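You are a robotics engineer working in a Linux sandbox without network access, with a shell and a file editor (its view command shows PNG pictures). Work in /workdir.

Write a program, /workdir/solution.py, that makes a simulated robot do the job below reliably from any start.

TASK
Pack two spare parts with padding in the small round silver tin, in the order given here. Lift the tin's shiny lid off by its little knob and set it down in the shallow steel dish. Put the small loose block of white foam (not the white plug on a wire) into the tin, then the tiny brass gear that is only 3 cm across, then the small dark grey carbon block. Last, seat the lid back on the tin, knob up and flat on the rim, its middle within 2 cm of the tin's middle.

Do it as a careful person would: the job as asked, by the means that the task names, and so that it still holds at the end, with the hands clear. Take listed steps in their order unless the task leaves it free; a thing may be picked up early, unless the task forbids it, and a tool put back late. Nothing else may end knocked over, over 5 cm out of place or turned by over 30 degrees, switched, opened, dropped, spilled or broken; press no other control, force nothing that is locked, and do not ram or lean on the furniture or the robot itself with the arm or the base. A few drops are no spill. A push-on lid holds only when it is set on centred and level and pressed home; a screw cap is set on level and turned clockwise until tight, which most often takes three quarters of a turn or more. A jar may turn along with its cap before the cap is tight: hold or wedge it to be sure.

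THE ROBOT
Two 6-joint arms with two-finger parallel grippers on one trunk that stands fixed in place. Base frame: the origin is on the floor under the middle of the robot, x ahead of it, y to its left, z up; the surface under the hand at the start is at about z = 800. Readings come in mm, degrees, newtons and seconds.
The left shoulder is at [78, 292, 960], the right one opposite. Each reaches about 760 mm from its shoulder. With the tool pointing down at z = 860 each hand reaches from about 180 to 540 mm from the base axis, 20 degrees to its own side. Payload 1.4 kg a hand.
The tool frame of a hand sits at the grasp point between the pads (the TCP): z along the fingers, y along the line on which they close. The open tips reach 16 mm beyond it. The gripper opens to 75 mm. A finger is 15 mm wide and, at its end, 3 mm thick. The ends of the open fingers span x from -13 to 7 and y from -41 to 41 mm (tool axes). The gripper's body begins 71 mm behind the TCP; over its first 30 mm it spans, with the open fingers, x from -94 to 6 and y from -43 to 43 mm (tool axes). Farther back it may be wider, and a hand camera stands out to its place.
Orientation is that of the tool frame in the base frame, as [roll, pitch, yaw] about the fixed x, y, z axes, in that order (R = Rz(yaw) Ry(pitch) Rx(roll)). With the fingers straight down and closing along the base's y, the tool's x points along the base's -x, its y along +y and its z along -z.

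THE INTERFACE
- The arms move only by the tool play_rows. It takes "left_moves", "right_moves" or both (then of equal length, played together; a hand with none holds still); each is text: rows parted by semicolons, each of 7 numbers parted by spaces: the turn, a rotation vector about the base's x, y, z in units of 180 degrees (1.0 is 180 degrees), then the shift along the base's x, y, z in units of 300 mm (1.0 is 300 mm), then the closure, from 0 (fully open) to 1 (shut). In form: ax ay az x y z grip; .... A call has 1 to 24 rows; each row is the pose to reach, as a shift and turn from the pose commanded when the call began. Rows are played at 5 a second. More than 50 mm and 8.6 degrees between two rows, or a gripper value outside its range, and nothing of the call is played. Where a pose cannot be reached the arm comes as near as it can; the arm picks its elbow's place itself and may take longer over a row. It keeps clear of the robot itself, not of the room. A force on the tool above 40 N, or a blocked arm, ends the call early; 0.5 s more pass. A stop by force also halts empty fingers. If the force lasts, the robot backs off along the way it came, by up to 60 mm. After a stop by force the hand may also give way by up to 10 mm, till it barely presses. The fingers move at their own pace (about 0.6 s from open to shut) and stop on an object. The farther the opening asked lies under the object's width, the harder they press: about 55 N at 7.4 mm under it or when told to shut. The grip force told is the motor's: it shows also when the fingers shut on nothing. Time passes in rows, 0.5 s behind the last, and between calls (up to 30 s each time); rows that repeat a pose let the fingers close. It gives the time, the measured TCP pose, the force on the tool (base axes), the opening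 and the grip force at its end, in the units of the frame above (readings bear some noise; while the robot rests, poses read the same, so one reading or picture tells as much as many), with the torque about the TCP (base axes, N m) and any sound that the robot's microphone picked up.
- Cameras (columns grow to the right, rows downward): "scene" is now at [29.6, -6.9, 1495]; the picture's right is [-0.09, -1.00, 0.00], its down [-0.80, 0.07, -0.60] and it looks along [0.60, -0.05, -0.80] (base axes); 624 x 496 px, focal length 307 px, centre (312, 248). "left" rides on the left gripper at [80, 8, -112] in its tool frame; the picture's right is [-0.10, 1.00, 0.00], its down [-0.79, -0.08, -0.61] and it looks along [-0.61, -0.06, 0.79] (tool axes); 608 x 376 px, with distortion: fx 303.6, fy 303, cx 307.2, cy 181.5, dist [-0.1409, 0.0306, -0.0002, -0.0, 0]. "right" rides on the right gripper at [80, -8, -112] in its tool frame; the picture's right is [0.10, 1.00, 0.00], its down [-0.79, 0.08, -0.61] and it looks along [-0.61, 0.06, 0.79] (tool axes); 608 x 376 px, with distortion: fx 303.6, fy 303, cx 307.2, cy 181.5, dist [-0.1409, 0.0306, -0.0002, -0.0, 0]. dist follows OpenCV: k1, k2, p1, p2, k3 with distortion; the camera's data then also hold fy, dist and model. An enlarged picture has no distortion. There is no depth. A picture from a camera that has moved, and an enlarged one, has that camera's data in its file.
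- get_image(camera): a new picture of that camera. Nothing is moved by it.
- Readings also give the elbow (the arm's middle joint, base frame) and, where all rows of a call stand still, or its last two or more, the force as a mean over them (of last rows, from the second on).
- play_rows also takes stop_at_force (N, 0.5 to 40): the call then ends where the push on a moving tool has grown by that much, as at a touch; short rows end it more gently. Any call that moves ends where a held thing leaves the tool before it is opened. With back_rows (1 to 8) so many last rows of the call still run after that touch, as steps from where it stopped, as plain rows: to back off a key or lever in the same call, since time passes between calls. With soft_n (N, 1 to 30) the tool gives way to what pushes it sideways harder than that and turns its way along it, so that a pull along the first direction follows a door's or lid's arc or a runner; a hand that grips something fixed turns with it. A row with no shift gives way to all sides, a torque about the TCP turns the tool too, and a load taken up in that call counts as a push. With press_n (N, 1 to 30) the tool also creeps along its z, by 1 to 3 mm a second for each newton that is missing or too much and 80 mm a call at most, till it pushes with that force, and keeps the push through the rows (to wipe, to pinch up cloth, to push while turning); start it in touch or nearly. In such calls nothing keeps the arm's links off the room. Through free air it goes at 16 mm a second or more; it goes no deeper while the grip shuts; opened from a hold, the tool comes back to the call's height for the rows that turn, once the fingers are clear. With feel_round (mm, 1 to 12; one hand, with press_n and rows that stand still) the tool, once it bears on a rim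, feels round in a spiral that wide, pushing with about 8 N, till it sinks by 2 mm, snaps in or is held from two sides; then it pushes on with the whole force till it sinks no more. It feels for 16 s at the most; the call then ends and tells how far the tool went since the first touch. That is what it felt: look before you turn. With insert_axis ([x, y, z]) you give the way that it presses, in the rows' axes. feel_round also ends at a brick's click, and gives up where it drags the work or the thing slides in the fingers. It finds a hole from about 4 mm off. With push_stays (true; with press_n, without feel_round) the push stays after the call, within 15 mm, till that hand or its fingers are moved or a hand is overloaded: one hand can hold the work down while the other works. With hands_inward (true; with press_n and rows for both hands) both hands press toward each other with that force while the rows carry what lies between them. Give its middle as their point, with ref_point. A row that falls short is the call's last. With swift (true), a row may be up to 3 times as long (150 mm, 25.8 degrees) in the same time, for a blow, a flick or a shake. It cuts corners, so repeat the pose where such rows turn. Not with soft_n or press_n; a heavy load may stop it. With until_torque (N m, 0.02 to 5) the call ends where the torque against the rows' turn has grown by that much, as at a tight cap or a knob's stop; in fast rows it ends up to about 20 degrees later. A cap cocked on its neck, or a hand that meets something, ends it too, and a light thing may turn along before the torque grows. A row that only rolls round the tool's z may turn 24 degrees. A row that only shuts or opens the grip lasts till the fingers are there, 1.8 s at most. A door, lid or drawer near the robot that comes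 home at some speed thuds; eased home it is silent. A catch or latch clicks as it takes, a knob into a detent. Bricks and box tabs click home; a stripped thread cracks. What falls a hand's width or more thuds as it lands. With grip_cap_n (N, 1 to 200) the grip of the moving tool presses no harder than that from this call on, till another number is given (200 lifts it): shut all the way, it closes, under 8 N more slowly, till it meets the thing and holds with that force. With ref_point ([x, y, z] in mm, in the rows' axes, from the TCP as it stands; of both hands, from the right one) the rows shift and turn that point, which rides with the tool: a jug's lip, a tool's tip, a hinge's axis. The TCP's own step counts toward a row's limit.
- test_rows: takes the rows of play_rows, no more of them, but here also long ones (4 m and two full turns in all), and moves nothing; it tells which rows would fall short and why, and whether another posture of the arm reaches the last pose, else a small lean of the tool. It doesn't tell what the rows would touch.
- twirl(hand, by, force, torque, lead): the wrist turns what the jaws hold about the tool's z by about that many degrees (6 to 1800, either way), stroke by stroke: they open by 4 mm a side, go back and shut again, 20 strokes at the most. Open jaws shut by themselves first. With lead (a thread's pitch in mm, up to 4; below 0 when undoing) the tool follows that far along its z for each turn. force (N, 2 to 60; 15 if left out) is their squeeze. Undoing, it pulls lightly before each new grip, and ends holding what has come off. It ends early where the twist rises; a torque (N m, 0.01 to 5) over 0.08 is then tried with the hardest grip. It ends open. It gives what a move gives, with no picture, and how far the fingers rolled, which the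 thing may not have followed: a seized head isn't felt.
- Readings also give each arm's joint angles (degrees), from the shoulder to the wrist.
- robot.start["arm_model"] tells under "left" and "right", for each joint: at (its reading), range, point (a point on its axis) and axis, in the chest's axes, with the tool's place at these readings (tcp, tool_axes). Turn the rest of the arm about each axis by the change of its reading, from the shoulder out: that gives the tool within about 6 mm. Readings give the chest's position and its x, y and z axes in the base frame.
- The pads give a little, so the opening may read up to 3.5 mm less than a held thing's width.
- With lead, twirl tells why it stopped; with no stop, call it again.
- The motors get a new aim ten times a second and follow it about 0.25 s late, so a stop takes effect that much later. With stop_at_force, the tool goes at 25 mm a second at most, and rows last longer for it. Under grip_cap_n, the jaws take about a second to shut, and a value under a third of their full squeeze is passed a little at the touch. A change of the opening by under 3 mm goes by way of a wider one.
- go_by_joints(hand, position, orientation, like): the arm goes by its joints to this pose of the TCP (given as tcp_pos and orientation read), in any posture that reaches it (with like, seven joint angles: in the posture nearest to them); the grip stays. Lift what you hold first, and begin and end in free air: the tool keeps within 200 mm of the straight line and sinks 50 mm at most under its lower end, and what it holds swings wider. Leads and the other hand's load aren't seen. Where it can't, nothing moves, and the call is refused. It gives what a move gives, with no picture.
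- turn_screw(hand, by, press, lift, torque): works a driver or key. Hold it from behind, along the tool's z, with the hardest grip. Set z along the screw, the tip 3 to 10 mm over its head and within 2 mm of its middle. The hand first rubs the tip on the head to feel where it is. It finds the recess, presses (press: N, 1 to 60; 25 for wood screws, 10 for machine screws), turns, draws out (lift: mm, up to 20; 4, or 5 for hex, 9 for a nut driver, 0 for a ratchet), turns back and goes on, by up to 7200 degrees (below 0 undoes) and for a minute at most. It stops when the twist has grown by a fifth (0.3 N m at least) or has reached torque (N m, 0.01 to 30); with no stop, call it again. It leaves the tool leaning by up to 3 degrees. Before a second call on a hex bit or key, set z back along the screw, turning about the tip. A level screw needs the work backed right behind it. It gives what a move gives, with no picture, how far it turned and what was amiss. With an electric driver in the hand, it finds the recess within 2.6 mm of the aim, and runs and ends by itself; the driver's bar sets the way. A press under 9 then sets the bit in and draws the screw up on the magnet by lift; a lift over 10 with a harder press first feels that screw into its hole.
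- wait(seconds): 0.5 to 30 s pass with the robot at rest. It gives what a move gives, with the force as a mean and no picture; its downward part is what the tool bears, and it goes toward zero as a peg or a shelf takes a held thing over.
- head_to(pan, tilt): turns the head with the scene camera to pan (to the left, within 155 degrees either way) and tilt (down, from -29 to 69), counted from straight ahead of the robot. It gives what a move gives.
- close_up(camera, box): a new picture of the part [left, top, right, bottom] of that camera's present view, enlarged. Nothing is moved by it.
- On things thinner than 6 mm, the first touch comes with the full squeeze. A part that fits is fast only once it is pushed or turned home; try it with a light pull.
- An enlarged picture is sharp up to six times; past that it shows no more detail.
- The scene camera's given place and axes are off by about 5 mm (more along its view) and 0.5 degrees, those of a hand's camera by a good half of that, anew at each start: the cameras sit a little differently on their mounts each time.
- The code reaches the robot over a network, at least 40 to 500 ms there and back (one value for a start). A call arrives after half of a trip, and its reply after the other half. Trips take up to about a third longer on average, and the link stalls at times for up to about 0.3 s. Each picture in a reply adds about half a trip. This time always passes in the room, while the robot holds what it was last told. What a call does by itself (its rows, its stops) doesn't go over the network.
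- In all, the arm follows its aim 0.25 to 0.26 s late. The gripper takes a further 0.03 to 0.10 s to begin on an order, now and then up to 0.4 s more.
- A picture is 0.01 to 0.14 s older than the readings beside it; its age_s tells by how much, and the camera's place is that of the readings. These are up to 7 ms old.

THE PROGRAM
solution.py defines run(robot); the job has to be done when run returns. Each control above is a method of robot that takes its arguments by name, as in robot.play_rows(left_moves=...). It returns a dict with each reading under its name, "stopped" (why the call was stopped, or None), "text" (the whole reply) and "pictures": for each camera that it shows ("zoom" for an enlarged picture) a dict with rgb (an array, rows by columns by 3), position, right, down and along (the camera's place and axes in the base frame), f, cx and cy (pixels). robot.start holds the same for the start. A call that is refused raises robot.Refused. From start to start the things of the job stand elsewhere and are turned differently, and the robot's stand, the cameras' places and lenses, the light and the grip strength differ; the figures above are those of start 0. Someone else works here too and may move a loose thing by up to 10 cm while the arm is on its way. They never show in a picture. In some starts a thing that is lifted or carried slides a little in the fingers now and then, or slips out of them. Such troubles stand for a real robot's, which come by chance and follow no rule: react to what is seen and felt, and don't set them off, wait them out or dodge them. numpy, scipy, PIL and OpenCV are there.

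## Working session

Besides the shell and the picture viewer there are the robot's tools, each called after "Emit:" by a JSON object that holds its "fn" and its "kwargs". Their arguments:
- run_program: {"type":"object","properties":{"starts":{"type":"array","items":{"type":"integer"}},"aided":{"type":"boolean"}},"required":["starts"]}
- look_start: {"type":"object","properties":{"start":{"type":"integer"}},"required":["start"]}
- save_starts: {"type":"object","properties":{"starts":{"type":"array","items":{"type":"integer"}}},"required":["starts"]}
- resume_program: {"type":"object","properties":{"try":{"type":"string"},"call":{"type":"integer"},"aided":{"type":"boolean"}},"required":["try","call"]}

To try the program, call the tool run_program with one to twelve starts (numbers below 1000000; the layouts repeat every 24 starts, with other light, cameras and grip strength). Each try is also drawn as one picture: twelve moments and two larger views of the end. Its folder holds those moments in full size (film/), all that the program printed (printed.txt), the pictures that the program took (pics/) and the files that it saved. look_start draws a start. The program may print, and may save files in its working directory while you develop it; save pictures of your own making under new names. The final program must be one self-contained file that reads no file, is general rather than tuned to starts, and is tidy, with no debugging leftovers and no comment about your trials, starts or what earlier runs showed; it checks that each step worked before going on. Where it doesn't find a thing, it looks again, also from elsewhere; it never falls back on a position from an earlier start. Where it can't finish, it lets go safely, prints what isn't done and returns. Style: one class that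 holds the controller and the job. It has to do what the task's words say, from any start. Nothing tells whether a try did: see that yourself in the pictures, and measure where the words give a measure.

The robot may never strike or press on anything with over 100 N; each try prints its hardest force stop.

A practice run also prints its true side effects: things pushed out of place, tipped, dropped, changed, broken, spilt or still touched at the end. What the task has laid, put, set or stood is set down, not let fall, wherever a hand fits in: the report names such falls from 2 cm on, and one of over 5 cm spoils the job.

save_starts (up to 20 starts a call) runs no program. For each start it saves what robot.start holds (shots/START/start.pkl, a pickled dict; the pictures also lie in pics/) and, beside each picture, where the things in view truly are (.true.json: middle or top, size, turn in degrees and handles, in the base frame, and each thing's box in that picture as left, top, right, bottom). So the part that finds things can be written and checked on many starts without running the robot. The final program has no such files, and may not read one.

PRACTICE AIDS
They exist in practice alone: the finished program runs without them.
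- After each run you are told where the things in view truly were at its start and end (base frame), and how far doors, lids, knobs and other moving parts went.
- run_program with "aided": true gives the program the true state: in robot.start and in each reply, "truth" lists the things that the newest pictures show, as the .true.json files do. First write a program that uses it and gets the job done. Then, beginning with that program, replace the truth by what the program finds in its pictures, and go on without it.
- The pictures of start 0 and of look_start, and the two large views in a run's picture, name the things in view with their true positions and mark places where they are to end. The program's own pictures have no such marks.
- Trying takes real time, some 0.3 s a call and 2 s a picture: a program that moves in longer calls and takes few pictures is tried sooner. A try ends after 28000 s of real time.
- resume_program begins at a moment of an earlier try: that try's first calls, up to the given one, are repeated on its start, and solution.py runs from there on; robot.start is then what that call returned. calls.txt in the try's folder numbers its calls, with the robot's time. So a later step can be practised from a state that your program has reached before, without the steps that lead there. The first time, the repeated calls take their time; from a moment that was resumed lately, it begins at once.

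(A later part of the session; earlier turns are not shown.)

```bash
cd /workdir && sed -n 1,560p core.py
```

```text
"""Packs a foam block, a brass gear and a carbon block into the round tin and shuts it.

The head camera finds the things on the green bench. Each picture of a hand camera is laid over the head camera's by
the marks on the bench, which tells where that hand truly is. Each step is checked in a new picture before the next.
Lengths are in millimetres, angles in degrees, places in the base frame.
"""
from itertools import product
from types import SimpleNamespace as Record

import cv2
import numpy as np
from scipy.optimize import least_squares
from scipy.spatial.transform import Rotation

BENCH = 800.0
AREA = np.array([[210.0, -330.0], [750.0, 390.0]])
UP = np.array([0.0, 0.0, 1.0])
SIDES = {"left": 1, "right": -1}

# The arm is steered as a chain of six joints; FRICTION_LAG is about how far each trails its order.
FULL_OPENING = 75.0
GRIP_POINT = np.array([-1.0, 0.0, 10.0])
HAND_CAMERA = np.array([80.0, 0.0, -112.0])
UPRIGHT_PITCH = 22.0
JOINTS = [0, 1, 3, 4, 5, 6]
JOINT_MARGIN = np.array([3.0, 3.0, 26.0, 3.0, 3.0, 3.0])
STEADY_ELBOW = 50.0
FRICTION_LAG = np.array([0.3, 0.8, 0.7, 0.35, 0.1, 0.55])

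# floor, rim, knob: levels over a thing's foot; grip: width between the fingers; tips: level of the fingertips in a
# grasp; force: squeeze; least: lowest score of a fit that counts; tone: weights of greenness, lightness, yellowness.
TIN = Record(name="tin", length=65.0, width=65.0, height=40.0, round=True, floor=4.0, rim=40.0, least=0.22)
DISH = Record(name="dish", length=150.5, width=150.5, height=42.0, round=True, floor=14.0, rim=42.0, least=0.18)
LID = Record(name="lid", length=67.0, width=67.0, height=27.0, round=True, rim=2.0, grip=19.0, tips=7.5, force=40,
             knob=17.5, least=0.17)
FOAM = Record(name="foam block", length=32.0, width=15.0, height=17.0, round=False, tips=4.5, least=0.53,
              tone=(-4.0, 1.0, 0.0))
GEAR = Record(name="brass gear", length=28.5, width=28.5, height=12.0, round=True, grip=29.0, tips=3.5, force=25,
              least=0.53, tone=(0.0, 0.0, 1.5))
CARBON = Record(name="carbon block", length=22.0, width=14.0, height=9.0, round=False, tips=1.0, force=20,
                least=0.48, tone=(-5.0, -1.2, 0.0))
# The lid's plate and knob as ellipsoids: half axes, level of the middle, weight in a fit.
LID_SHAPE = (((33.7, 33.7, 2.5), 2.5, 0.6), ((10.0, 10.0, 5.5), 21.5, 0.4))
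CARBON_LEAD = np.array([[28.0, -4.0, 5.0], [28.0, 4.0, 5.0]])
PARTS = (FOAM, GEAR, CARBON)
STEPS = ((LID, DISH), (FOAM, TIN), (GEAR, TIN), (CARBON, TIN), (LID, TIN))
# A load is carried with its foot at CARRY_HEIGHT over the bench, and may hang up to SLIDE lower than it was grasped.
CARRY_HEIGHT = 68.0
SLIDE = 20.0
ATTEMPTS = 6


class Setback(Exception):
    """A step did not work out as it should."""


def turn(*degrees):
    """The rotation matrix of a rotation vector."""
    return Rotation.from_rotvec(degrees, degrees=True).as_matrix()


def turn_of(matrix):
    return Rotation.from_matrix(matrix).as_rotvec(degrees=True)


def attitude(heading, pitch, lean=0.0):
    """The tool's axes with the fingers down, tipped by pitch toward the heading and by lean across it."""
    return turn(0, 0, heading) @ turn(lean, 0, 0) @ turn(0, -pitch, 0) @ np.diag([-1.0, 1.0, -1.0])


def toward(heading):
    return turn(0, 0, heading)[:, 0]


def bearing(vector):
    return np.degrees(np.arctan2(vector[1], vector[0]))


def wrap(angle, period=360.0):
    return (angle + period / 2) % period - period / 2


def apart(a, b):
    """The horizontal distance."""
    return np.linalg.norm(np.asarray(a)[..., :2] - np.asarray(b)[..., :2], axis=-1)


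def level(point, z):
    return np.array([point[0], point[1], z])


def circle(radius, count=48):
    angles = np.linspace(0, 2 * np.pi, count, endpoint=False)
    return radius * np.c_[np.cos(angles), np.sin(angles), np.zeros(count)]


def lattice(*axes):
    return np.stack(np.meshgrid(*axes, indexing="ij"), axis=-1).astype(float)


def span(half, step):
    return np.arange(-round(half / step), round(half / step) + 1) * step


def blur(image, sigma):
    return cv2.GaussianBlur(np.asarray(image, np.float32), (0, 0), sigma)


def disc(radius):
    return cv2.getStructuringElement(cv2.MORPH_ELLIPSE, (2 * int(radius) + 1,) * 2)


def contrast(inside, around):
    """The filter that gives the mean over one mask less the mean over another."""
    return (inside / inside.sum() - around / around.sum()).astype(np.float32)


def peaks(scores, least, radius):
    """The indices of the local maxima above least, best first."""
    tops = np.argwhere((scores >= cv2.dilate(scores, np.ones((2 * radius + 1,) * 2, np.uint8))) & (scores > least))
    kept = []
    for top in sorted(map(tuple, tops), key=lambda index: -scores[index]):
        if all(apart(top, other) > radius for other in kept):
            kept.append(top)
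    return kept


def cheapest(options, surcharge):
    """The option of least cost. The slow surcharge is reckoned only for those that can still win."""
    best, least = None, np.inf
    for option in sorted(options, key=lambda option: option.cost):
        if option.cost >= least:
            break
        option.cost += surcharge(option)
        if option.cost < least:
            best, least = option, option.cost
    return best


def project(view, points):
    local = (points - view.place) @ view.axes
    flat = local[..., :2] / np.maximum(local[..., 2:], 1e-3)
    r2 = np.minimum((flat ** 2).sum(-1, keepdims=True), 3.0)
    return view.centre + view.focal * flat * (1 + view.bend[0] * r2 + view.bend[1] * r2 ** 2)


def sample(image, pixels):
    pixels = pixels.astype(np.float32)
    return cv2.remap(image, pixels[..., 0], pixels[..., 1], cv2.INTER_LINEAR)


def onto_plane(eye, rays, z):
    return eye + rays * (z - eye[2]) / rays[..., 2:]


def finger_thickness(depth):
    """A finger's thickness at this depth behind its tip."""
    return 2.2 + 0.16 * depth + 0.21 * np.maximum(depth - 30, 0)


def finger_outline(opening):
    """The outlines of both fingers as the hand camera sees them, in tool axes."""
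    outlines = []
    for side in (-1, 1):
        outer = [(6, opening / 2 + finger_thickness(d), 16 - d) for d in np.linspace(28, 2, 12)]
        end = [(5, opening / 2 + 1.1, 16)] + [(x, opening / 2, 16) for x in (2, -1.5, -5)]
        back = [(-5 - 0.95 * d, opening / 2, 16 - d) for d in np.linspace(2, 22, 8)]
        outlines.append(np.array(outer + end + back) * [1, side, 1])
    return np.array(outlines)


def hand_points(opening):
    """Points on the fingers, body, camera and wrist, in tool axes."""
    fingers = [(x, side * (opening / 2 + share * finger_thickness(d)), 16 - d)
               for d in np.r_[0:42:2, 42:88:6] for x in np.linspace(6, -5 - 0.95 * d, 2 + d // 10)
               for side in (-1, 1) for share in (0, 1)]
    body = lattice(np.linspace(-94, 6, 6), np.linspace(-45, 45, 5), [-71, -101]).reshape(-1, 3)
    camera = lattice([35, 62, 80, 98], [-24, 0, 24], [-96, -128]).reshape(-1, 3)
    wrist = np.concatenate([circle(36, 8) + [-44, 0, z] for z in (-130, -170, -210)])
    return np.concatenate([fingers, body, camera, wrist])


def corners_of(thing):
    if thing.round:
        return np.concatenate([circle(thing.width / 2, 24) + UP * z for z in (0, thing.height)])
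    return lattice((-0.5, 0, 0.5), (-0.5, 0.5), (0, 1)).reshape(-1, 3) * [thing.length, thing.width, thing.height]


def resting_poses(tin, dish):
    """Rows of x, y, level and tilt (x, y) for a lid that lies flat or leans on the wall of the tin or the dish."""
    places = (tin + dish) / 2 + lattice(span(140, 4), span(140, 4), [0]).reshape(-1, 3)
    in_dish, poses = apart(places, dish) < 66, []
    places[:, 2] += DISH.floor * in_dish
    for middle, radius, sign in ((tin, TIN.width / 2 + 14, 1), (dish, DISH.width / 2 - 4, 1 - 2 * in_dish)):
        distance = apart(places, middle)
        outward = (places - middle)[:, :2] * (sign / np.maximum(distance, 1))[:, None]
        at_wall = np.abs(distance - radius) < 8 + radius / 3
        poses += [np.c_[places, tilt * outward][at_wall] for tilt in range(15, 90, 10)]
    on_rims = places[(apart(places, tin) < 65) | (apart(places, dish) < 100)] * [1, 1, 0] + UP * (BENCH + TIN.rim)
    return np.concatenate(poses + [np.pad(np.r_[places, on_rims], ((0, 0), (0, 2)))])


def make_spot(thing, at, heading=0.0, axis=UP, **details):
    """A thing's pose: the middle of its foot, the heading of its length and its upward axis."""
    return Record(thing=thing, at=at, heading=heading, axis=axis, **details)


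def facing(axis):
    """The rotation that tips the vertical onto the axis."""
    return Rotation.align_vectors([axis], [UP])[0].as_matrix()


def leans(axis):
    return axis[2] < np.cos(np.radians(12))


def gaps_to(points, spot):
    """The distances of points from a thing; below zero inside it."""
    local = (points - spot.at) @ facing(spot.axis) @ turn(0, 0, spot.heading)
    thing = spot.thing
    if thing in (TIN, DISH):
        beside = np.abs(apart(local, 0 * UP) - thing.width / 2 + 1) - 1
    elif thing.round:
        beside = apart(local, 0 * UP) - thing.width / 2
    else:
        beside = (np.abs(local[..., :2]) - [thing.length / 2, thing.width / 2]).max(-1)
    gaps = np.stack([beside, local[..., 2] - thing.height])
    return np.linalg.norm(np.maximum(gaps, 0), axis=0) + np.minimum(gaps.max(0), 0)


class Packer:
    """The controller of both arms, and the job."""

    def __init__(self, robot):
        self.robot = robot
        self.readings = dict(robot.start)
        self.arms = {name: self.make_arm(name) for name in SIDES}
        self.cast = {name: self.colour_cast(picture["rgb"]) for name, picture in robot.start["pictures"].items()}
        self.grid = lattice(np.arange(*AREA[:, 0]), np.arange(*AREA[:, 1]), [BENCH])[:, :, 0]
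        self.scene = self.pattern = self.clutter = None
        self.head_shift = np.zeros(3)
        self.seen, self.last_seen, self.lookalikes, self.doubted = {}, {}, {}, {}
        self.handled, self.packed, self.tried, self.tin_picture = [], [], [], None

    # ------------------------------------------------------------------ kinematics

    def make_arm(self, name):
        """An arm's model and state. shift and twist lead from the pose that is read to the true one."""
        model = self.robot.start["arm_model"][name]
        chest = np.array(self.readings["chest position"])
        chest_axes = np.array(self.readings["chest axes"]).T
        axes = np.array(model["axis"])[JOINTS] @ chest_axes.T
        arm = Record(name=name, zero=np.array(model["at"])[JOINTS], limits=np.array(model["range"])[JOINTS].T,
                     axes=axes / np.linalg.norm(axes, axis=1, keepdims=True),
                     points=np.array(model["point"])[JOINTS] @ chest_axes.T + chest,
                     tcp=chest_axes @ model["tcp"] + chest, tool=chest_axes @ np.array(model["tool_axes"]).T,
                     lag=np.c_[np.zeros(6), FRICTION_LAG], doubt=FRICTION_LAG[:, None, None] ** 2 * np.eye(2) / 10,
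                     shift=np.zeros(3), twist=np.eye(3),
                     mount=None, calibrated=False, closure=0.0, load=None, parked=False)
        arm.aim = self.read_pose(arm)
        return arm

    @staticmethod
    def forward(arm, joints):
        """The TCP, the tool's axes and the Jacobian at these joint angles."""
        rotation, origin, axes, points = np.eye(3), np.zeros(3), [], []
        steps = Rotation.from_rotvec(arm.axes * (joints - arm.zero)[:, None], degrees=True).as_matrix()
        for axis, point, step in zip(arm.axes, arm.points, steps):
            axes.append(rotation @ axis)
            points.append(rotation @ point + origin)
            origin = origin + rotation @ (point - step @ point)
            rotation = rotation @ step
        tcp = rotation @ arm.tcp + origin
        return tcp, rotation @ arm.tool, np.r_[np.radians(np.cross(axes, tcp - np.array(points))).T, np.array(axes).T]

    def inverse(self, arm, position, rotation, guess, margin=JOINT_MARGIN):
        """The joint angles that come nearest to a pose, and how far they miss it."""
        weights = np.array([1, 1, 1, 0.3, 0.3, 0.3])

        def miss(joints):
            tcp, tool, _ = self.forward(arm, joints)
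            return weights * np.r_[tcp - position, turn_of(tool @ rotation.T)]

        low, high = arm.limits[0] + margin, arm.limits[1] - margin
        fit = least_squares(miss, np.clip(guess, low + 0.01, high - 0.01), bounds=(low, high), max_nfev=40, xtol=1e-5,
                            jac=lambda joints: weights[:, None] * self.forward(arm, joints)[2])
        return fit.x, np.linalg.norm(fit.fun / weights)

    def read_pose(self, arm):
        angles = self.readings[arm.name + "_orientation"]
        return np.array(self.readings[arm.name + "_tcp_pos"]), Rotation.from_euler("xyz", angles, True).as_matrix()

    def read_joints(self, arm):
        angles = np.array(self.readings[arm.name + "_joint angles"])[JOINTS]
        return self.inverse(arm, *self.read_pose(arm), angles, margin=-5)[0]

    def pose(self, arm):
        """Where the grip point truly is, and the tool's true axes."""
        position, rotation = self.read_pose(arm)
        rotation = rotation @ arm.twist
        return position + arm.shift + rotation @ GRIP_POINT, rotation

    def joints_for(self, arm, point, rotation, margin=JOINT_MARGIN):
        radial = bearing(point - arm.points[0])
        roll = wrap(bearing(-rotation[:, 0]) - radial)
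        guess = [-SIDES[arm.name] * radial, 35, 80, 45, 90, SIDES[arm.name] * roll]
        return self.inverse(arm, point - rotation @ GRIP_POINT - arm.shift, rotation @ arm.twist.T, guess, margin)

    # ------------------------------------------------------------------ motion

    def call(self, control, **arguments):
        try:
            reply = getattr(self.robot, control)(**arguments)
        except self.robot.Refused as refusal:
            raise Setback(f"{control} was refused: {refusal}") from refusal
        self.readings.update(reply)
        return reply

    def play(self, arm, poses, **options):
        """Plays the poses as rows and watches the load. False where a harmless stop cut them short."""
        for first in range(0, len(poses), 24):
            batch = poses[first:first + 24]
            rows = [np.r_[turn_of(rotation @ arm.aim[1].T) / 180, (position - arm.aim[0]) / 300, arm.closure]
                    for position, rotation in batch]
            text = "; ".join(" ".join(f"{value:.5f}" for value in row) for row in rows)
            reply = self.call("play_rows", **{arm.name + "_moves": text}, **options)
            arm.aim = batch[-1]
            if reply["stopped"] or "out of reach" in reply["text"]:
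                arm.aim = self.read_pose(arm)
            if arm.load and not self.holds(arm, arm.load.thing):
                lost, arm.load = arm.load.thing, None
                raise Setback(f"the {lost.name} slipped out of the fingers")
            if reply["stopped"] and "left the tool" in reply["stopped"]:
                return False
            if reply["stopped"]:
                raise Setback(f"the {arm.name} arm was stopped: {reply['stopped']}")
        return True

    def path(self, arm, start, end, pace):
        """Poses on a straight line, each joint ordered ahead by its lag, and the way each joint goes last."""
        (origin, before, _), (goal, after, _) = self.forward(arm, start), self.forward(arm, end)
        count = 1 + int(max(np.linalg.norm(goal - origin) / pace, np.linalg.norm(turn_of(after @ before.T)) / 5,
                            np.abs(end - start).max() / 7))
        poses, previous, last = [], start, arm.aim
        for share in np.arange(1, count + 1) / count:
            blend = start + share * (end - start)
            joints = self.inverse(arm, origin + share * (goal - origin), self.forward(arm, blend)[1], blend)[0]
            way = np.clip((joints - previous) / 0.12, -1, 1)
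            order = joints + arm.lag[:, 0] + way * arm.lag[:, 1]
            position, tool, _ = self.forward(arm, np.clip(order, arm.limits[0] + 1, arm.limits[1] - 1))
            swing = turn_of(tool @ last[1].T)
            parts = 1 + int(max(np.linalg.norm(position - last[0]) / min(1.6 * pace, 45), np.linalg.norm(swing) / 8))
            poses += [(last[0] + (position - last[0]) * k / parts, turn(*swing * k / parts) @ last[1])
                      for k in range(1, parts + 1)]
            previous, last = joints, (position, tool)
        return poses + poses[-1:], way

    def move(self, arm, point, rotation, pace=22.0, touching=False):
        """Brings the grip point to a place, at pace millimetres a row."""
        arm.parked, end = False, self.joints_for(arm, point, rotation)[0]
        for _ in range(12):
            distance = np.linalg.norm(point - self.pose(arm)[0])
            poses, way = self.path(arm, self.read_joints(arm), end, pace)
            if self.play(arm, poses):
                short = end - self.read_joints(arm)
                if not touching and np.abs(short).max() < 2:
                    self.learn_lag(arm, way, short, distance)
                return
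        raise Setback(f"the {arm.name} arm keeps being stopped")

    @staticmethod
    def learn_lag(arm, way, short, distance):
        """A Kalman step for each joint's sag and friction, from how far it fell short."""
        arm.doubt[:, 0, 0] += FRICTION_LAG ** 2 * (0.01 + distance / 1000)
        mix = np.c_[np.ones(6), way]
        spread = np.einsum("jab,jb->ja", arm.doubt, mix)
        gain = spread * (np.abs(way[:, None]) == 1) / ((mix * spread).sum(1, keepdims=True) + 0.01)
        arm.lag = np.clip(arm.lag + gain * np.clip(short, -1, 1)[:, None], [-1.5, 0], [1.5, 1.5])
        arm.doubt -= gain[:, :, None] * spread[:, None, :]

    def settle(self, arm, point, rotation, slack=4.0, pace=12.0):
        """Repeats a move until the hand is at its place."""
        for _ in range(5):
            self.move(arm, point, rotation, pace)
            miss, pace = self.pose(arm)[0] - point, 3.0
            if np.linalg.norm(miss[:2]) < 2.2 and abs(miss[2]) < slack:
                return
        if np.linalg.norm(miss) > 8:
            raise Setback(f"the {arm.name} hand does not get to its place")

    def opening(self, arm):
        return self.readings[arm.name + "_opening"]

    def holds(self, arm, thing):
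        return self.opening(arm) > 4 and self.readings[arm.name + "_finger_force"] > (0.9 if thing is FOAM else 4)

    def set_opening(self, arm, opening, **options):
        arm.closure = float(np.clip(1 - opening / FULL_OPENING, 0, 1))
        for _ in range(2):
            if self.play(arm, [arm.aim] * (6 if opening == 0 else 2), **options):
                return

    def rise(self, arm, z, pace=22.0):
        point, rotation = self.pose(arm)
        if point[2] < z - 3:
            self.move(arm, level(point, z), rotation, pace)

    @staticmethod
    def overhead(arm, point):
        """A high place within easy reach, on the way to the point."""
        shoulder = arm.points[0]
        return level(shoulder + (point - shoulder) * min(370 / apart(point, shoulder), 1), BENCH + 175)

    def park(self, arm):
        """Takes the hand out of the head camera's view and the other arm's way."""
        if not arm.parked:
            self.rise(arm, BENCH + 78)
            point, rotation = self.pose(arm)
            if point[2] < BENCH + 160:
                self.move(arm, self.overhead(arm, point), rotation)
            self.move(arm, np.array([280.0, 340 * SIDES[arm.name], BENCH + 235]), attitude(0, 15), pace=35)
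            arm.parked = True

    def travel(self, arm, point, rotation):
        """Goes to a place over the top of everything, with the other arm parked."""
        for other in self.arms.values():
            if other is not arm:
                self.park(other)
        if self.pose(arm)[0][2] > BENCH + 140:
            self.move(arm, self.overhead(arm, point), rotation, pace=35)
        else:
            self.rise(arm, BENCH + 90)
            self.move(arm, level(point, max(point[2], BENCH + 90)), rotation, pace=16)
        self.move(arm, point, rotation, pace=16)

    # ------------------------------------------------------------------ pictures

    @staticmethod
    def colour_cast(rgb):
        """A camera's tint, measured on the grey parts of its picture."""
        logs = np.log(blur(rgb, 2) + 6).reshape(-1, 3)
        tint = logs - logs.mean(1, keepdims=True)
        grey = (np.abs(tint[:, 1]) < 0.06) & (np.abs(tint[:, 0] - tint[:, 2]) < 0.22) & (logs.mean(1) > 3.3)
        return np.median(tint[grey & (logs.max(1) < 5.5)], axis=0)

    def make_view(self, picture, camera):
        """A picture with its camera, its tones (greenness, lightness, yellowness) and its bare bench."""
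        logs = np.log(picture["rgb"].astype(np.float32) + 6) - self.cast[camera]
        red, green, blue = cv2.split(blur(logs, 0.8))
        axes = Rotation.from_matrix(np.c_[picture["right"], picture["down"], picture["along"]]).as_matrix()
        bend = picture.get("dist")
        return Record(place=np.array(picture["position"], float), axes=axes, logs=logs,
                      focal=np.array([picture["f"], picture.get("fy", picture["f"])]),
                      centre=np.array([picture["cx"], picture["cy"]]) - 0.5, bend=(0, 0) if bend is None else bend,
                      tones=cv2.merge([green - (red + blue) / 2, (red + green + blue) / 3, red - blue]),
                      bench=np.float32((green - (red + blue) / 2 > 0.06) & (green > red + 0.03) & (green > blue)))

    def survey(self):
        """A sharp view from the head, joined from four enlarged pictures."""
        for arm in self.arms.values():
            self.park(arm)
        self.call("head_to", pan=3, tilt=58)
        whole = self.call("get_image", camera="scene")["pictures"]["scene"]
        rows, columns = whole["rgb"].shape[:2]
        size = np.array([1, rows / columns]) * min(0.55 * whole["f"], columns / 2)
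        picture = dict(whole, f=whole["f"] * columns / size[0], cx=columns, cy=rows,
                       rgb=np.zeros((2 * rows, 2 * columns, 3), np.uint8))
        for corner in lattice([-1, 0], [-1, 0]).reshape(-1, 2):
            low = np.maximum(np.floor([whole["cx"], whole["cy"]] + corner * size - 2), 0)
            high = np.minimum(np.ceil(low + size + 4), [columns, rows])
            tile = self.call("close_up", camera="scene", box=[int(v) for v in (*low, *high)])["pictures"]["zoom"]
            scale = picture["f"] / tile["f"]
            offset = np.array([columns, rows]) - 0.5 - scale * (np.array([tile["cx"], tile["cy"]]) - 0.5)
            cv2.warpAffine(tile["rgb"], np.c_[scale * np.eye(2), offset], (2 * columns, 2 * rows), picture["rgb"],
                           borderMode=cv2.BORDER_TRANSPARENT)
        self.scene = self.make_view(picture, "scene")
        self.scene.place += self.head_shift
        self.pattern = self.bench_pattern(self.scene)
        return self.scene

    def bench_pattern(self, view):
        """The fine marks on the bench as seen from straight above, and where bare bench shows."""
        pixels = project(view, self.grid)
        inner = cv2.erode(view.bench, disc(2), borderValue=0)
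        mask = (sample(inner, pixels) > 0.99).astype(np.float32)
        light = sample(view.logs.mean(2), pixels) * mask

        def local_mean(image, sigma):
            return blur(image, sigma) / np.maximum(blur(mask, sigma), 1e-3)

        detail = (local_mean(light, 1) - local_mean(light, 5)) * mask
        return detail / (np.sqrt(local_mean(detail ** 2, 5)) + 0.004), mask

    def match_bench(self, view, radius, half=16):
        """Pairs of places: where a patch of bench lies in this view, and where in the head's view."""
        detail, mask = self.bench_pattern(view)
        usable = (cv2.blur(mask, (2 * half,) * 2) > 0.7) & (cv2.blur(self.pattern[1], (2 * half,) * 2) > 0.6)
        usable &= apart(self.grid, view.place) < 2.6 * (view.place[2] - BENCH)
        reach, pairs = half + radius, []
        for i, j in 10 * np.argwhere(usable[reach:-reach:10, reach:-reach:10]) + reach:
            scores = cv2.matchTemplate(self.pattern[0][i - reach:i + reach + 1, j - reach:j + reach + 1],
                                       detail[i - half:i + half + 1, j - half:j + half + 1], cv2.TM_CCOEFF_NORMED)
            a, b = np.unravel_index(scores.argmax(), scores.shape)
            if scores[a, b] > 0.4 and 0 < min(a, b) and max(a, b) < 2 * radius:
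                fine = [(u - w) / (2 * (u - 2 * v + w) - 1e-6)
                        for u, v, w in (scores[a - 1:a + 2, b], scores[a, b - 1:b + 2])]
                pairs.append((self.grid[i, j], self.grid[i, j] + [a + fine[0] - radius, b + fine[1] - radius, 0]))
        return np.array(pairs).reshape(-1, 2, 3)

    def register(self, view, pivot, wide):
        """Corrects a view's camera by the bench's marks. Gives the shift and turn about the pivot, or None."""
        place, axes = view.place, view.axes

        def camera(change):
            return pivot + change[:3] + turn(*change[3:]) @ (place - pivot), turn(*change[3:]) @ axes

        def slips(change):
            eye, frame = camera(change)
            return (onto_plane(eye, rays @ frame.T, BENCH) - pairs[:, 1])[:, :2]

        change, agreeing = np.zeros(6), 0
        for radius, scale in ((60, 4.0), (24, 3.0), (9, 1.5), (4, 0.8))[not wide:]:
            pairs = self.match_bench(view, radius)
            rays = (pairs[:, 0] - view.place) @ view.axes
            for tolerance in (3 * scale, scale):
                change = least_squares(lambda c: np.r_[slips(c).ravel(), c[:3] / 5, c[3:] / 2], change,
                                       loss="cauchy", f_scale=tolerance).x
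            view.place, view.axes = camera(change)
            agreeing = (np.linalg.norm(slips(change), axis=1) < 1.3).sum()
        if agreeing < max(40, 0.6 * len(pairs)) or np.abs(change / [40, 40, 30, 12, 12, 12]).max() > 1:
            view.place, view.axes = place, axes
            return None
        return change[:3], turn(*change[3:])

    def look(self, arm):
        """A view from the hand camera, which also corrects the hand's known pose."""
        for pause in (0, 1.5, 2):
            if pause:
                self.call("wait", seconds=pause)
            view = self.make_view(self.call("get_image", camera=arm.name)["pictures"][arm.name], arm.name)
            position, read = self.read_pose(arm)
            point, rotation = self.pose(arm)
            eye, frame = read.T @ (view.place - position), read.T @ view.axes
            if not arm.calibrated:
                arm.mount = self.find_fingers(arm, view)
            view.place, view.axes = point + rotation @ (eye - arm.mount - GRIP_POINT), rotation @ frame
            change = self.register(view, point - rotation @ GRIP_POINT, pause or not arm.calibrated)
            view.registered = change is not None
            if view.registered:
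                arm.shift, arm.twist, arm.calibrated = arm.shift + change[0], read.T @ change[1] @ rotation, True
                break
        return view

    def look_from(self, arm, point):
        self.travel(arm, point, attitude(bearing(point - arm.points[0]), 15))
        self.call("wait", seconds=1)
        return self.look(arm)

    def gauge_head(self, view):
        """How far the head camera sits from its given place along its view, told by the dish's known size."""
```

```bash
cd /workdir && sed -n 560,1111p core.py
```

```text
        """How far the head camera sits from its given place along its view, told by the dish's known size."""
        def rating(shift):
            fits = self.find_round(Record(**{**vars(view), "place": view.place + shift}), DISH, BENCH)
            return max((fit.score for fit in fits), default=0) - shift @ shift / 70 ** 2

        return max(span(32, 4)[:, None] * view.axes[:, 2], key=rating)

    def calibrate(self):
        self.head_shift = self.gauge_head(self.survey())
        self.survey()
        for arm in self.arms.values():
            for x, y in ((410, 90), (370, 40), (400, 140)):
                if not arm.calibrated:
                    self.look_from(arm, np.array([x, y * SIDES[arm.name], BENCH + 150]))

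    @staticmethod
    def edge_strength(view, outlines, shifts, gap=1.0):
        """The contrast across each point of the outlines, for each of the shifts."""
        colours = blur(np.log(np.exp(view.logs) + 19), 0.7 * gap)
        pixels = project(view, outlines + shifts[:, None, None])
        normals = np.gradient(pixels, axis=2)[..., ::-1] * [1, -1]
        normals *= gap / np.maximum(np.linalg.norm(normals, axis=-1, keepdims=True), 1e-6)
        inner, outer = (sample(colours, (pixels + s * normals).reshape(len(shifts), -1, 2)) for s in (-1, 1))
        return np.sqrt(np.linalg.norm(inner - outer, axis=-1) + 0.02)

    def find_fingers(self, arm, view):
        """How far the fingers appear from where the camera's given mount would show them."""
        position, rotation = self.read_pose(arm)
        outlines = finger_outline(self.opening(arm)) @ rotation.T + position
        best = np.zeros(3)
        for across, along in ((span(10, 0.7), span(9, 3)), (span(1, 0.15), span(3, 0.4))):
            shifts = best + lattice(across, across, along).reshape(-1, 3) @ view.axes.T
            best = shifts[self.edge_strength(view, outlines, shifts).mean(1).argmax()]
        return rotation.T @ best

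    # ------------------------------------------------------------------ finding things

    def fit_round(self, view, thing, near, reach):
        """Fits the rim of the tin, the dish or the level lid within reach of a place."""
        outlines, best = [circle(thing.width / 2, 72) + UP * thing.rim], near
        if thing is LID:
            outlines.append(circle(LID.grip / 2, 72) @ facing(near + UP * LID.knob - view.place).T + UP * LID.knob)
        for offsets in (span(reach, 0.7), span(0.8, 0.2)):
            feet = best + lattice(offsets, offsets, [0]).reshape(-1, 3)
            within = feet[:, None] + circle(thing.width / 2 - 4) + UP * thing.rim
            bare = sample(view.bench, project(view, within)).mean(1)
            strength = self.edge_strength(view, np.array(outlines), feet).mean(1) - np.maximum(bare - 0.12, 0)
            best = feet[strength.argmax()]
        beside = self.edge_strength(view, np.array(outlines), best + circle(6, 12)).mean()
        return make_spot(thing, best, score=strength.max() - beside)

    def rate_lid_poses(self, views, poses, gap):
        """How well the lid's outline fits the views in each pose, with the poses' feet and axes."""
        frames = Rotation.from_rotvec(np.cross(UP, np.pad(poses[:, 3:], ((0, 0), (0, 1)))), degrees=True).as_matrix()
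        axes, scores = frames[:, :, 2], 0
        feet = poses[:, :3] + UP * LID.width / 2 * apart(axes, 0 * UP)[:, None]
        for view, (radii, height, weight), margin in product(views, LID_SHAPE, (0, 2.5 + gap)):
            middles, radii = feet + height * axes, np.array(radii) + margin
            ray = np.einsum("nab,na->nb", frames, middles - view.place) / radii
            plane = np.stack([np.cross(ray, UP), np.cross(ray, np.cross(ray, UP))], axis=1)
            plane /= np.linalg.norm(plane, axis=2, keepdims=True)
            outlines = circle(1, 32)[:, :2] @ plane * radii @ frames.transpose(0, 2, 1)
            strength = self.edge_strength(view, outlines[:, None], middles, gap).mean(1)
            scores += weight * (-0.5 if margin else 1) * strength
        return scores / len(views), feet, axes

    def fit_fallen_lid(self, views, tin, dish):
        """Searches, coarse to fine, the poses in which a dropped lid comes to rest."""
        poses, scatter = resting_poses(tin.at, dish.at), np.random.default_rng(0)
        for gap, kept, spread in ((3, 400, 2.0), (2, 200, 1.5), (1.5, 100, 1.0), (1, 50, 0.5), (1, 1, 0)):
            poses = poses[apart(poses, tin.at) > 7]
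            scores, feet, axes = self.rate_lid_poses(views, poses, gap)
            best = np.argsort(-scores)[:kept]
            poses = np.repeat(poses[best], 25, axis=0)
            poses += scatter.normal(size=poses.shape) * spread * [1, 1, 0.4, 2.5, 2.5]
        foot, axis = feet[best[0]], axes[best[0]]
        return make_spot(LID, foot, axis=axis if leans(axis) else UP, score=scores.max())

    def find_round(self, view, thing, foot):
        """Fits to the silver discs (for the open tin also bright rings) of a thing's size, its foot at this level."""
        radius = thing.width / 2
        tones = sample(view.tones, project(view, self.grid + UP * (foot + thing.rim - BENCH)))
        silver = ((np.abs(tones[..., 0]) < 0.06) & (tones[..., 1] > 3)).astype(np.float32)
        distance = np.linalg.norm(lattice(*[span(radius + 10, 1)] * 2), axis=-1)
        inside = (distance > radius / 2) & (distance < radius - 1)
        around = (distance > radius + 2) & (distance < radius + 10)
        scores = cv2.filter2D(silver, -1, contrast(inside, around))
        if thing is TIN:
            off_rim = np.abs(distance - radius + 1.2)
            bright_ring = contrast(off_rim < 1.2, np.abs(off_rim - 4.5) < 1.2)
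            scores = np.maximum(scores, cv2.filter2D(tones[..., 1], -1, bright_ring))
        return [self.fit_round(view, thing, level(self.grid[peak], foot), 5) for peak in peaks(scores, 0.55, 30)[:4]]

    @staticmethod
    def fit_part(view, part, near, reach):
        """Fits a part's outline within reach of a place, and notes its tone and what lies around it."""
        z = BENCH + part.height / 2
        offsets = span(reach + 32, 0.5)
        pixels = project(view, level(near, z) + lattice(offsets, offsets, [0])[:, :, 0])
        tones, bench = sample(view.tones, pixels), sample(view.bench, pixels) > 0.5
        tones -= np.median(tones[bench] if bench.any() else tones[0], axis=0)
        likeness, best = np.clip(tones @ part.tone, 0, 1).astype(np.float32), None
        for heading in [0.0] if part.round else np.arange(0, 180, 6.0):
            corners = level(near, BENCH) + corners_of(part) @ turn(0, 0, heading).T
            shadow = onto_plane(view.place, corners - view.place, z)
            hull = cv2.convexHull(np.round(((shadow - near)[:, 1::-1] + 32) * 2 * 16).astype(np.int32))
            inside = cv2.fillConvexPoly(np.zeros((129, 129), np.uint8), hull, 1, shift=4)
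            around = cv2.dilate(inside, disc(8)) - inside
            scores = cv2.matchTemplate(likeness, contrast(inside, around), cv2.TM_CCORR)
            i, j = np.unravel_index(scores.argmax(), scores.shape)
            if best is None or scores[i, j] > best[0]:
                best = scores[i, j], heading, i, j, inside
        score, heading, i, j, inside = best
        window = np.s_[i:i + 129, j:j + 129]
        around = cv2.dilate(inside, disc(20)) > cv2.dilate(inside, disc(4))
        outer = tones[window][around]
        if part is CARBON:
            along, across = np.moveaxis(lattice(span(32, 0.5), span(32, 0.5)) @ turn(0, 0, heading)[:2, :2], -1, 0)
            at_ends = (np.abs(np.abs(along) - 20) < 9) & (np.abs(across) < 8)
            copper = np.clip(tones[window][..., 2] - 0.1, 0, 1) * at_ends
            heading += 180 * ((copper * along).sum() < 0)
        return make_spot(part, level(near, BENCH) + [i / 2 - reach, j / 2 - reach, 0], heading, score=score,
                         tone=np.median(tones[window][inside > 0], axis=0), free=bench[window][around].mean(),
                         wire=((outer[:, 0] < -0.1) & (outer[:, 1] < -0.25)).mean())

    def find_part(self, view, part):
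        """Fits to all patches of about the part's tone."""
        pixels = project(view, self.grid + UP * part.height / 2)
        tones, bench = sample(view.tones, pixels), sample(view.bench, pixels)
        likeness = np.clip((tones - np.median(tones[bench > 0.5], axis=0)) @ part.tone, 0, 1)
        scores = (blur(likeness, 4) - blur(likeness, 20)) * (blur(bench, 20) > 0.35)
        return [self.fit_part(view, part, self.grid[peak], 7) for peak in peaks(scores, 0.3, 14)[:16]]

    @staticmethod
    def is_part(fit):
        """Whether a fit has the part's colour and lies free; a white thing with a wire is not the foam."""
        green, light, yellow = fit.tone
        looks_right = {FOAM.name: light > 0.5 and abs(yellow) < 0.35 and fit.wire < 0.03,
                       GEAR.name: yellow > 0.6 and green > -0.2,
                       CARBON.name: -0.8 < light < 0.3 and abs(yellow) < 0.35}
        return fit.free > 0.45 and looks_right[fit.thing.name]

    @staticmethod
    def has_open_rim(view, at):
        rings = np.array([circle(radius) for radius in (27, 30, 31, 32, 33)]) + level(at, BENCH + TIN.rim)
        light = sample(view.tones, project(view, rings))[..., 1]
        return np.median(light[1:].max(0) - light[0]) > 0.35

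    def look_into_tin(self, view, tin):
        """The parts that show in the open tin. The carbon block shows as a dark change in its picture."""
        points = tin.at + lattice(span(28, 1), span(28, 1), [TIN.rim])[:, :, 0]
        tones, inside = sample(view.tones, project(view, points)), apart(points, tin.at) < 28.5
        tones[..., 1] -= np.percentile(tones[inside][:, 1], 40)
        marks = [(FOAM, (tones[..., 1] > 0.4) & (tones[..., 2] < 0.25)), (GEAR, tones[..., 2] > 0.5)]
        if view is self.scene and CARBON not in self.handled:
            self.tin_picture = tones
        elif view is self.scene:
            marks.append((CARBON, (np.abs(tones - self.tin_picture).max(-1) > 0.3) & (tones[..., 1] < 0.2)))
        found = {}
        for part, mark in marks:
            mark = cv2.morphologyEx((mark & inside).astype(np.uint8), cv2.MORPH_OPEN, disc(1)) > 0
            if mark.sum() > 60 and part in self.handled:
                top = onto_plane(view.place, points[mark].mean(0) - view.place, BENCH + TIN.floor + 0.8 * part.height)
                side, expected = bearing(top - tin.at), self.seen.get(part.name)
                at = tin.at + toward(side) * min(apart(top, tin.at), 17) + UP * TIN.floor
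                as_expected = self.lies_in(part, TIN) and apart(at, expected.at) < 12
                found[part.name] = expected if as_expected else make_spot(part, at, side + 90)
        return found

    def choose(self, thing, fits):
        """The best fit, with a preference for one near the thing's last place."""
        last = self.last_seen.get(thing.name)
        fits = [fit for fit in fits if fit.score > thing.least]
        return min(fits, key=lambda fit: (apart(fit.at, last.at) / 500 if last else 0) - fit.score, default=None)

    def find_tin_and_lid(self, view, dish):
        tin = self.choose(TIN, [fit for fit in self.find_round(view, TIN, BENCH) if self.has_open_rim(view, fit.at)])
        if self.holder(LID):
            return tin, None
        lids = [fit for fit in self.find_round(view, LID, BENCH + TIN.rim) if not self.has_open_rim(view, fit.at)]
        if tin is not None:
            lids = [fit for fit in lids if apart(fit.at, tin.at) < 30]
            lids += [fit for fit in self.find_round(view, LID, BENCH) if apart(fit.at, tin.at) > 60]
            lids += [self.fit_round(view, LID, dish.at + UP * DISH.floor, 30)] if dish else []
            return tin, self.choose(LID, lids)
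        lid, tin = self.choose(LID, lids), self.last_seen.get(TIN.name)
        if lid is None or (tin is not None and apart(lid.at, tin.at) < 30):
            return lid and tin, lid
        return make_spot(TIN, level(lid.at, BENCH)), lid

    def find_loose(self, view, part):
        """A part that lies on the bench. Things that were once told apart from it stay ruled out."""
        fits = self.find_part(view, part)
        others = self.lookalikes.get(part.name, [])
        best = self.choose(part, [fit for fit in fits
                                  if self.is_part(fit) and all(apart(fit.at, at) > 12 for at in others)])
        if best is not None and view is self.scene:
            self.lookalikes.setdefault(part.name, [fit.at for fit in fits if apart(fit.at, best.at) > 30])
        return best

    def read_view(self, view):
        """The spots of all things that a view shows, by name."""
        dish = self.choose(DISH, self.find_round(view, DISH, BENCH))
        tin, lid = self.find_tin_and_lid(view, dish)
        inside = self.look_into_tin(view, tin) if tin and self.has_open_rim(view, tin.at) else {}
        spots = [dish, tin, lid]
        for part in PARTS:
            packed = inside.get(part.name)
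            if part in self.packed or (packed and self.lies_in(part, TIN)):
                spots.append(packed)
            elif not self.holder(part):
                spots.append(self.find_loose(view, part) or packed)
        return {spot.thing.name: spot for spot in spots if spot}

    def views(self):
        """The head's view, then views from the free hands for as long as more are asked for."""
        yield self.survey()
        for arm in self.arms.values():
            for x, y in ((320, 150), (400, 80)) if arm.load is None else ():
                view = self.look_from(arm, np.array([x, y * SIDES[arm.name], BENCH + 180]))
                view.bench[int(project(view, self.pose(arm)[0])[1]) - 15:] = 0
                yield view

    def find_fallen_lid(self, tin, dish):
        """Looks with all three cameras for a lid that leans or lies askew near the tin and the dish."""
        if tin is None or dish is None:
            return {}
        views, between = [self.scene], tin.at + 55 * toward(bearing(dish.at - tin.at))
        for arm in self.arms.values():
            self.set_opening(arm, FULL_OPENING)
            views.append(self.look_from(arm, self.overhead(arm, between) - UP * 25))
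        lid = self.fit_fallen_lid(views, tin, dish)
        return {LID.name: lid} if lid.score > 0.36 else {}

    def take_stock(self, *wanted):
        """Finds everything anew, from further viewpoints while a wanted thing is missing."""
        self.last_seen.update(self.seen)
        found = {}
        for view in self.views():
            found = {**self.read_view(view), **found}
            if view is self.scene and LID in wanted and not self.holder(LID) and LID.name not in found:
                found.update(self.find_fallen_lid(found.get(TIN.name), found.get(DISH.name)))
            if all(thing.name in found or self.holder(thing) for thing in wanted):
                break
        hidden = [part for part in PARTS if self.lies_in(part, TIN) and (part in self.packed or part is CARBON)]
< truncated lines 246-292 >
...ays to grasp a thing that lies flat, each with its cost."""
        thing, radial = spot.thing, bearing(spot.at - arm.points[0])
        ignored = (LID, TIN) if thing is LID else (thing,)
        if thing.round:
            ways = [(radial + roll, 0, 0) for roll in span(105, 15)]
        else:
            ways = [(spot.heading + quarter, skew, quarter % 180)
                    for quarter, skew in product((0, 90, 180, 270), span(40, 10))]
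        for square, skew, crosswise in ways:
            heading, width = square + skew, thing.grip if thing.round else thing.length if crosswise else thing.width
            roll, opening = wrap(heading - radial), width + 18 + abs(skew) / 4
            hand = hand_points(opening) - GRIP_POINT
            for pitch in (8, 15, 22, 27, 32, 37, 42) if abs(roll) < 108 else ():
                rotation = attitude(heading, pitch)
                point = spot.at + UP * (thing.tips - (hand @ rotation[2]).min())
                sight = point + np.linspace(0, 0.6, 25)[:, None] * (rotation @ (HAND_CAMERA - GRIP_POINT) + UP * 24)
                hidden = max(12 - self.gap(sight, *ignored), 0)
                cost = ((crosswise + abs(skew) + abs(pitch - UPRIGHT_PITCH) + hidden) / 3 + abs(roll) / 20
                        + self.crowding(hand @ rotation.T + point, *ignored))
                yield Record(arm=arm, point=point, rotation=rotation, width=width, opening=opening, pitch=pitch,
                             axis=heading - crosswise, cost=cost)

    def knob_grasps(self, arm, spot):
        """The ways to grasp the knob of a leaning lid, each with its cost."""
        knob, radial = spot.at + LID.knob * spot.axis, bearing(spot.at - arm.points[0])
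        opening = LID.grip + 16
        hand, frame = hand_points(opening) - GRIP_POINT, facing(spot.axis)
        for roll, pitch, lean in product(span(105, 15), (8, 15, 22, 30, 38), span(20, 10)):
            rotation = attitude(radial + roll, pitch, lean)
            points = hand @ rotation.T + knob
            local = (points - spot.at) @ frame
            clear = np.maximum(apart(local, 0 * UP) - LID.width / 2, local[:, 2] - 4).min()
            cost = (abs(roll) / 40 + abs(pitch - UPRIGHT_PITCH) / 8 + abs(lean) / 10
                    + 10 * abs(rotation[:, 1] @ spot.axis) + 4 * max(4 - clear, 0) + self.crowding(points, LID))
            yield Record(arm=arm, point=knob, rotation=rotation, width=LID.grip, opening=opening, pitch=pitch, axis=0.0,
                         cost=cost)

    @staticmethod
    def load_of(grasp, spot, point, rotation):
        """How a grasped thing sits in the hand."""
        heading = grasp.axis + 180 * round((spot.heading - grasp.axis) / 180)
        foot = spot.at + rotation[:, 1] * ((point - spot.at) @ rotation[:, 1])
        return Record(thing=spot.thing, width=grasp.width, pitch=grasp.pitch, foot=(foot - point) @ rotation,
                      axes=rotation.T @ facing(spot.axis) @ turn(0, 0, heading), origin=(point, rotation),
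                      leaning=leans(spot.axis), tries=0)

    def plan_grasp(self, spot, vessel):
        """The best grasp from which the thing can also be set into or on the vessel; not one that keeps failing."""
        def surcharge(grasp):
            repeats = sum(np.linalg.norm(turn_of(grasp.rotation @ rotation.T)) < 25 for rotation in self.tried)
            cost = 6 * max(repeats - 1, 0) + self.strain(grasp.arm, grasp.point + UP * 35, grasp.rotation)
            kind = grasp.arm.name, grasp.pitch, grasp.width
            if cost < np.inf and kind not in settings:
                load = self.load_of(grasp, spot, grasp.point, grasp.rotation)
                settings[kind] = self.plan_setting(grasp.arm, load, vessel)
            return cost + settings[kind].cost / 2 if settings.get(kind) else np.inf

        settings = {}
        grasps = self.knob_grasps if leans(spot.axis) else self.grasps
        grasp = cheapest([grasp for arm in self.arms.values() for grasp in grasps(arm, spot)], surcharge)
        if grasp is None:
            raise Setback(f"the {spot.thing.name} cannot be brought to the {vessel.thing.name}")
        return grasp

    def lid_settings(self, arm, load, vessel):
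        """The ways to set the lid down in the dish or on the tin, each with its cost."""
        foot = vessel.at + UP * (DISH.floor if vessel.thing is DISH else TIN.rim)
        radial, hand = bearing(foot - arm.points[0]), hand_points(LID.grip + 25) - GRIP_POINT
        pitches, sways = ((8, 15, 22, 30, 38, 46), span(20, 10)) if load.leaning else ([load.pitch], [0])
        for roll, pitch, lean in product(span(60, 15), pitches, sways):
            rotation = attitude(radial + roll, pitch, lean)
            slope = np.linalg.norm((rotation @ load.axes)[:2, 2])
            point = foot - rotation @ load.foot + UP * slope * LID.width / 2
            yield Record(point=point, rotation=rotation, way=UP, level=foot[2], air=0,
                         cost=abs(roll) / 15 + 10 * slope + self.crowding(hand @ rotation.T + point, TIN, LID))

    def places_in_tin(self, load, upright, tin):
        """Side, offset, lean of the hand and air beneath: foam at the wall, gear beside it, carbon on top."""
        if load.thing is FOAM:
            return [(side * upright @ load.axes[:, 1], 16, lean, air)
                    for side, lean, air in product((-1, 1), (15, 20), (0, 7))]
        if load.thing is GEAR:
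            away = toward(bearing(tin.at - self.spot(FOAM).at))
            return [(away, 7.5, lean, air) for lean in (0, 7, 14) for air in (6, 9, 12)]
        return [(-upright @ load.axes[:, 0], 4, 0, air) for air in (0, 6)]

    def part_settings(self, arm, load, tin):
        """The ways to set a part down in the tin, each with its cost."""
        radial = bearing(tin.at - arm.points[0])
        outline = np.r_[corners_of(CARBON), CARBON_LEAD] if load.thing is CARBON else corners_of(load.thing)
        hand, body = hand_points(load.width + 4) - GRIP_POINT, outline @ load.axes.T + load.foot
        floor = BENCH + TIN.floor + (GEAR.height if load.thing is CARBON else 0)
        for roll, pitch in product(span(90, 15), {load.pitch, np.clip(UPRIGHT_PITCH, load.pitch - 7, load.pitch + 7)}):
            for side, offset, lean, air in self.places_in_tin(load, attitude(radial + roll, load.pitch), tin):
                tilt = turn(*lean * np.cross(side, UP))
                rotation = tilt @ attitude(radial + roll, pitch)
                point = level(tin.at + offset * side - rotation @ load.foot, floor + air - (body @ rotation[2]).min())
                hand_gap, part_gap = (self.gap(points @ rotation.T + point, GEAR) for points in (hand, body))
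                cost = (abs(roll) / 30 + (lean + abs(pitch - load.pitch)) / 5 + 0.7 * air + 5 * max(4 - hand_gap, 0)
                        + 2 * max(2 - part_gap, 0) + self.crowding(hand @ rotation.T + point, TIN, *PARTS))
                yield Record(point=point, rotation=rotation, way=tilt @ UP, level=floor, air=air, cost=cost)

    def plan_setting(self, arm, load, vessel):
        def surcharge(setting):
            rise = BENCH + CARRY_HEIGHT - setting.level - setting.air
            setting.hover = setting.point + setting.way * rise / setting.way[2]
            return (np.linalg.norm(turn_of(setting.rotation @ load.origin[1].T)) / 40
                    + max(self.strain(arm, point, setting.rotation) for point in (setting.point, setting.hover)) / 2)

        return cheapest((self.lid_settings if load.thing is LID else self.part_settings)(arm, load, vessel), surcharge)

    # ------------------------------------------------------------------ handling

    def confirm(self, arm, thing):
        """Looks from the hand whether a thing is still at its spot, and gives the small correction.

        A thing may show poorly from the hand. If it was doubted, and has since been found at the same place again, a
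        faint match is enough.
        """
        spot, view = self.spot(thing), self.look(arm)
        if leans(spot.axis):
            return np.zeros(3)
        fit = self.fit_part(view, thing, spot.at, 14) if thing in PARTS else self.fit_round(view, thing, spot.at, 12)
        turned = abs(wrap(fit.heading - spot.heading, 180))
        slack = 7 + thing.width / 30 if view.registered else 13
        if fit.score < thing.least - 0.07 or apart(fit.at, spot.at) > slack or turned > 25:
            if fit.score > -0.1 and apart(self.doubted.get(thing.name, UP), spot.at) < 4:
                return np.zeros(3)
            self.doubted[thing.name] = spot.at
            raise Setback(f"the {thing.name} is no longer where it was seen")
        moved, spot.at, spot.heading = fit.at - spot.at, fit.at, fit.heading
        return moved

    def pick(self, thing, vessel):
        """Grasps and lifts a thing, and gives the arm that holds it."""
        spot = self.spot(thing)
        grasp = self.plan_grasp(spot, self.spot(vessel))
        arm, point = grasp.arm, grasp.point
        self.tried.append(grasp.rotation)
        self.set_opening(arm, FULL_OPENING)
        self.travel(arm, point + UP * 25 - 30 * grasp.rotation[:, 2], grasp.rotation)
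        point = point + self.confirm(arm, thing)
        self.set_opening(arm, grasp.opening)
        self.settle(arm, point + UP * 24, grasp.rotation)
        point = point + self.confirm(arm, thing)
        self.settle(arm, point, grasp.rotation, slack=2.8, pace=6)
        if thing is FOAM:
            self.set_opening(arm, grasp.width - 8)
        else:
            self.set_opening(arm, 0, grip_cap_n=thing.force)
        if not self.holds(arm, thing) or self.opening(arm) > grasp.width + 9:
            self.set_opening(arm, grasp.opening)
            raise Setback(f"the fingers missed the {thing.name}")
        point, rotation = self.pose(arm)
        arm.load = self.load_of(grasp, spot, point, rotation)
        self.last_seen[thing.name] = self.seen.pop(thing.name)
        self.handled.append(thing)
        lowest = spot.at[2] - np.linalg.norm(spot.axis[:2]) * thing.width / 2
        self.rise(arm, BENCH + CARRY_HEIGHT + point[2] - lowest, pace=16)
        return arm

    def put(self, arm, vessel):
        """Lowers the load into or onto the vessel until it is down or borne, lets go and draws back."""
        load, setting = arm.load, self.plan_setting(arm, arm.load, self.spot(vessel))
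        if setting is None or load.tries == 2:
            self.put_back(arm)
            raise Setback(f"with this grip the {load.thing.name} does not get to the {vessel.name}")
        rotation, way = setting.rotation, setting.way
        if arm.parked:
            self.travel(arm, setting.hover, rotation)
        else:
            self.move(arm, setting.hover, rotation, pace=12)
        moved = self.confirm(arm, vessel)
        point, hover = setting.point + moved, setting.hover + moved
        load.tries += 1
        self.settle(arm, hover - way * 12, rotation)
        for height in (6, 0) if setting.air else (6, -2, -6):
            self.move(arm, point + way * height, rotation, pace=5, touching=True)
            held, turned = self.pose(arm)
            over = held[2] - point[2]
            if apart(held, point + way * height) > 9 or over > SLIDE:
                self.move(arm, hover, rotation, pace=8)
                raise Setback(f"something keeps the {load.thing.name} from going down")
            if over > height + 8 or (height < 0 and over < 2):
                break
        self.release(arm, way)
        self.seen[load.thing.name] = make_spot(load.thing, level(held + turned @ load.foot, setting.level),
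                                               bearing(turned @ load.axes[:, 0]))
        self.move(arm, hover, rotation, pace=8)
        for _ in range(2):
            if load.thing is LID or not self.lifts_tin(arm, hover - point):
                break
            self.move(arm, point + way * 4, rotation, pace=5, touching=True)
            self.set_opening(arm, max(self.opening(arm) - 5, load.width + 1))
            self.move(arm, hover, rotation, pace=8)

    def release(self, arm, way):
        """Opens in steps while drawing back, no wider than the tin's wall allows."""
        load, arm.load = arm.load, None
        for spare in (25,) if load.thing is LID else (4, 11) if load.width < 20 else (4,):
            self.set_opening(arm, load.width + spare)
            if self.opening(arm) < load.width + spare - 1.5:
                self.set_opening(arm, self.opening(arm) - 3)
            point, rotation = self.pose(arm)
            self.move(arm, point + 8 * way, rotation, pace=5, touching=True)

    def lifts_tin(self, arm, lift):
        """Whether the tin is wedged on the fingers and has come up with them."""
        view, at = self.look(arm), self.spot(TIN).at
        standing, *hanging = (self.fit_round(view, TIN, at + share * lift, 12).score for share in (0, 0.7, 0.85, 1))
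        return max(hanging) > standing + 0.08

    def put_back(self, arm):
        point, rotation = arm.load.origin
        self.travel(arm, point + UP * 10, rotation)
        self.move(arm, point - UP, rotation, pace=4, touching=True)
        self.release(arm, UP)

    def carry(self, thing, vessel):
        """Takes a thing to the vessel. A leaning lid is first laid flat in the dish."""
        arm = self.holder(thing)
        if arm.load.leaning if arm else leans(self.spot(thing).axis):
            vessel = DISH
        self.put(arm or self.pick(thing, vessel), vessel)

    def leave(self, arm):
        """Sets down what the hand still holds and takes it clear."""
        try:
            if arm.load:
                self.put_back(arm)
            self.park(arm)
        except Setback as setback:
            print(f"While clearing the {arm.name} hand: {setback}.")

    def run(self):
        """Does the steps in order. A step is repeated until a new picture shows it done."""
        steps, attempts = list(STEPS), 0
        while steps and attempts <= ATTEMPTS:
            attempts += 1
            try:
                if self.scene is None:
                    self.calibrate()
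                self.take_stock(*steps[0])
                if self.lies_in(*steps[0]):
                    self.packed.append(steps.pop(0)[0])
                    self.doubted, self.tried, attempts = {}, [], 1
                if steps and attempts <= ATTEMPTS:
                    self.carry(*steps[0])
            except Setback as setback:
                print(f"Setback: {setback}.")
        for arm in self.arms.values():
            self.leave(arm)
        for thing, vessel in steps:
            where = "on" if (thing, vessel) == (LID, TIN) else "in"
            print(f"Not done: the {thing.name} is not put {where} the {vessel.name}.")
        if not steps:
            print("The foam, the gear and the carbon block are in the tin, and the lid is on.")


def run(robot):
    Packer(robot).run()
```

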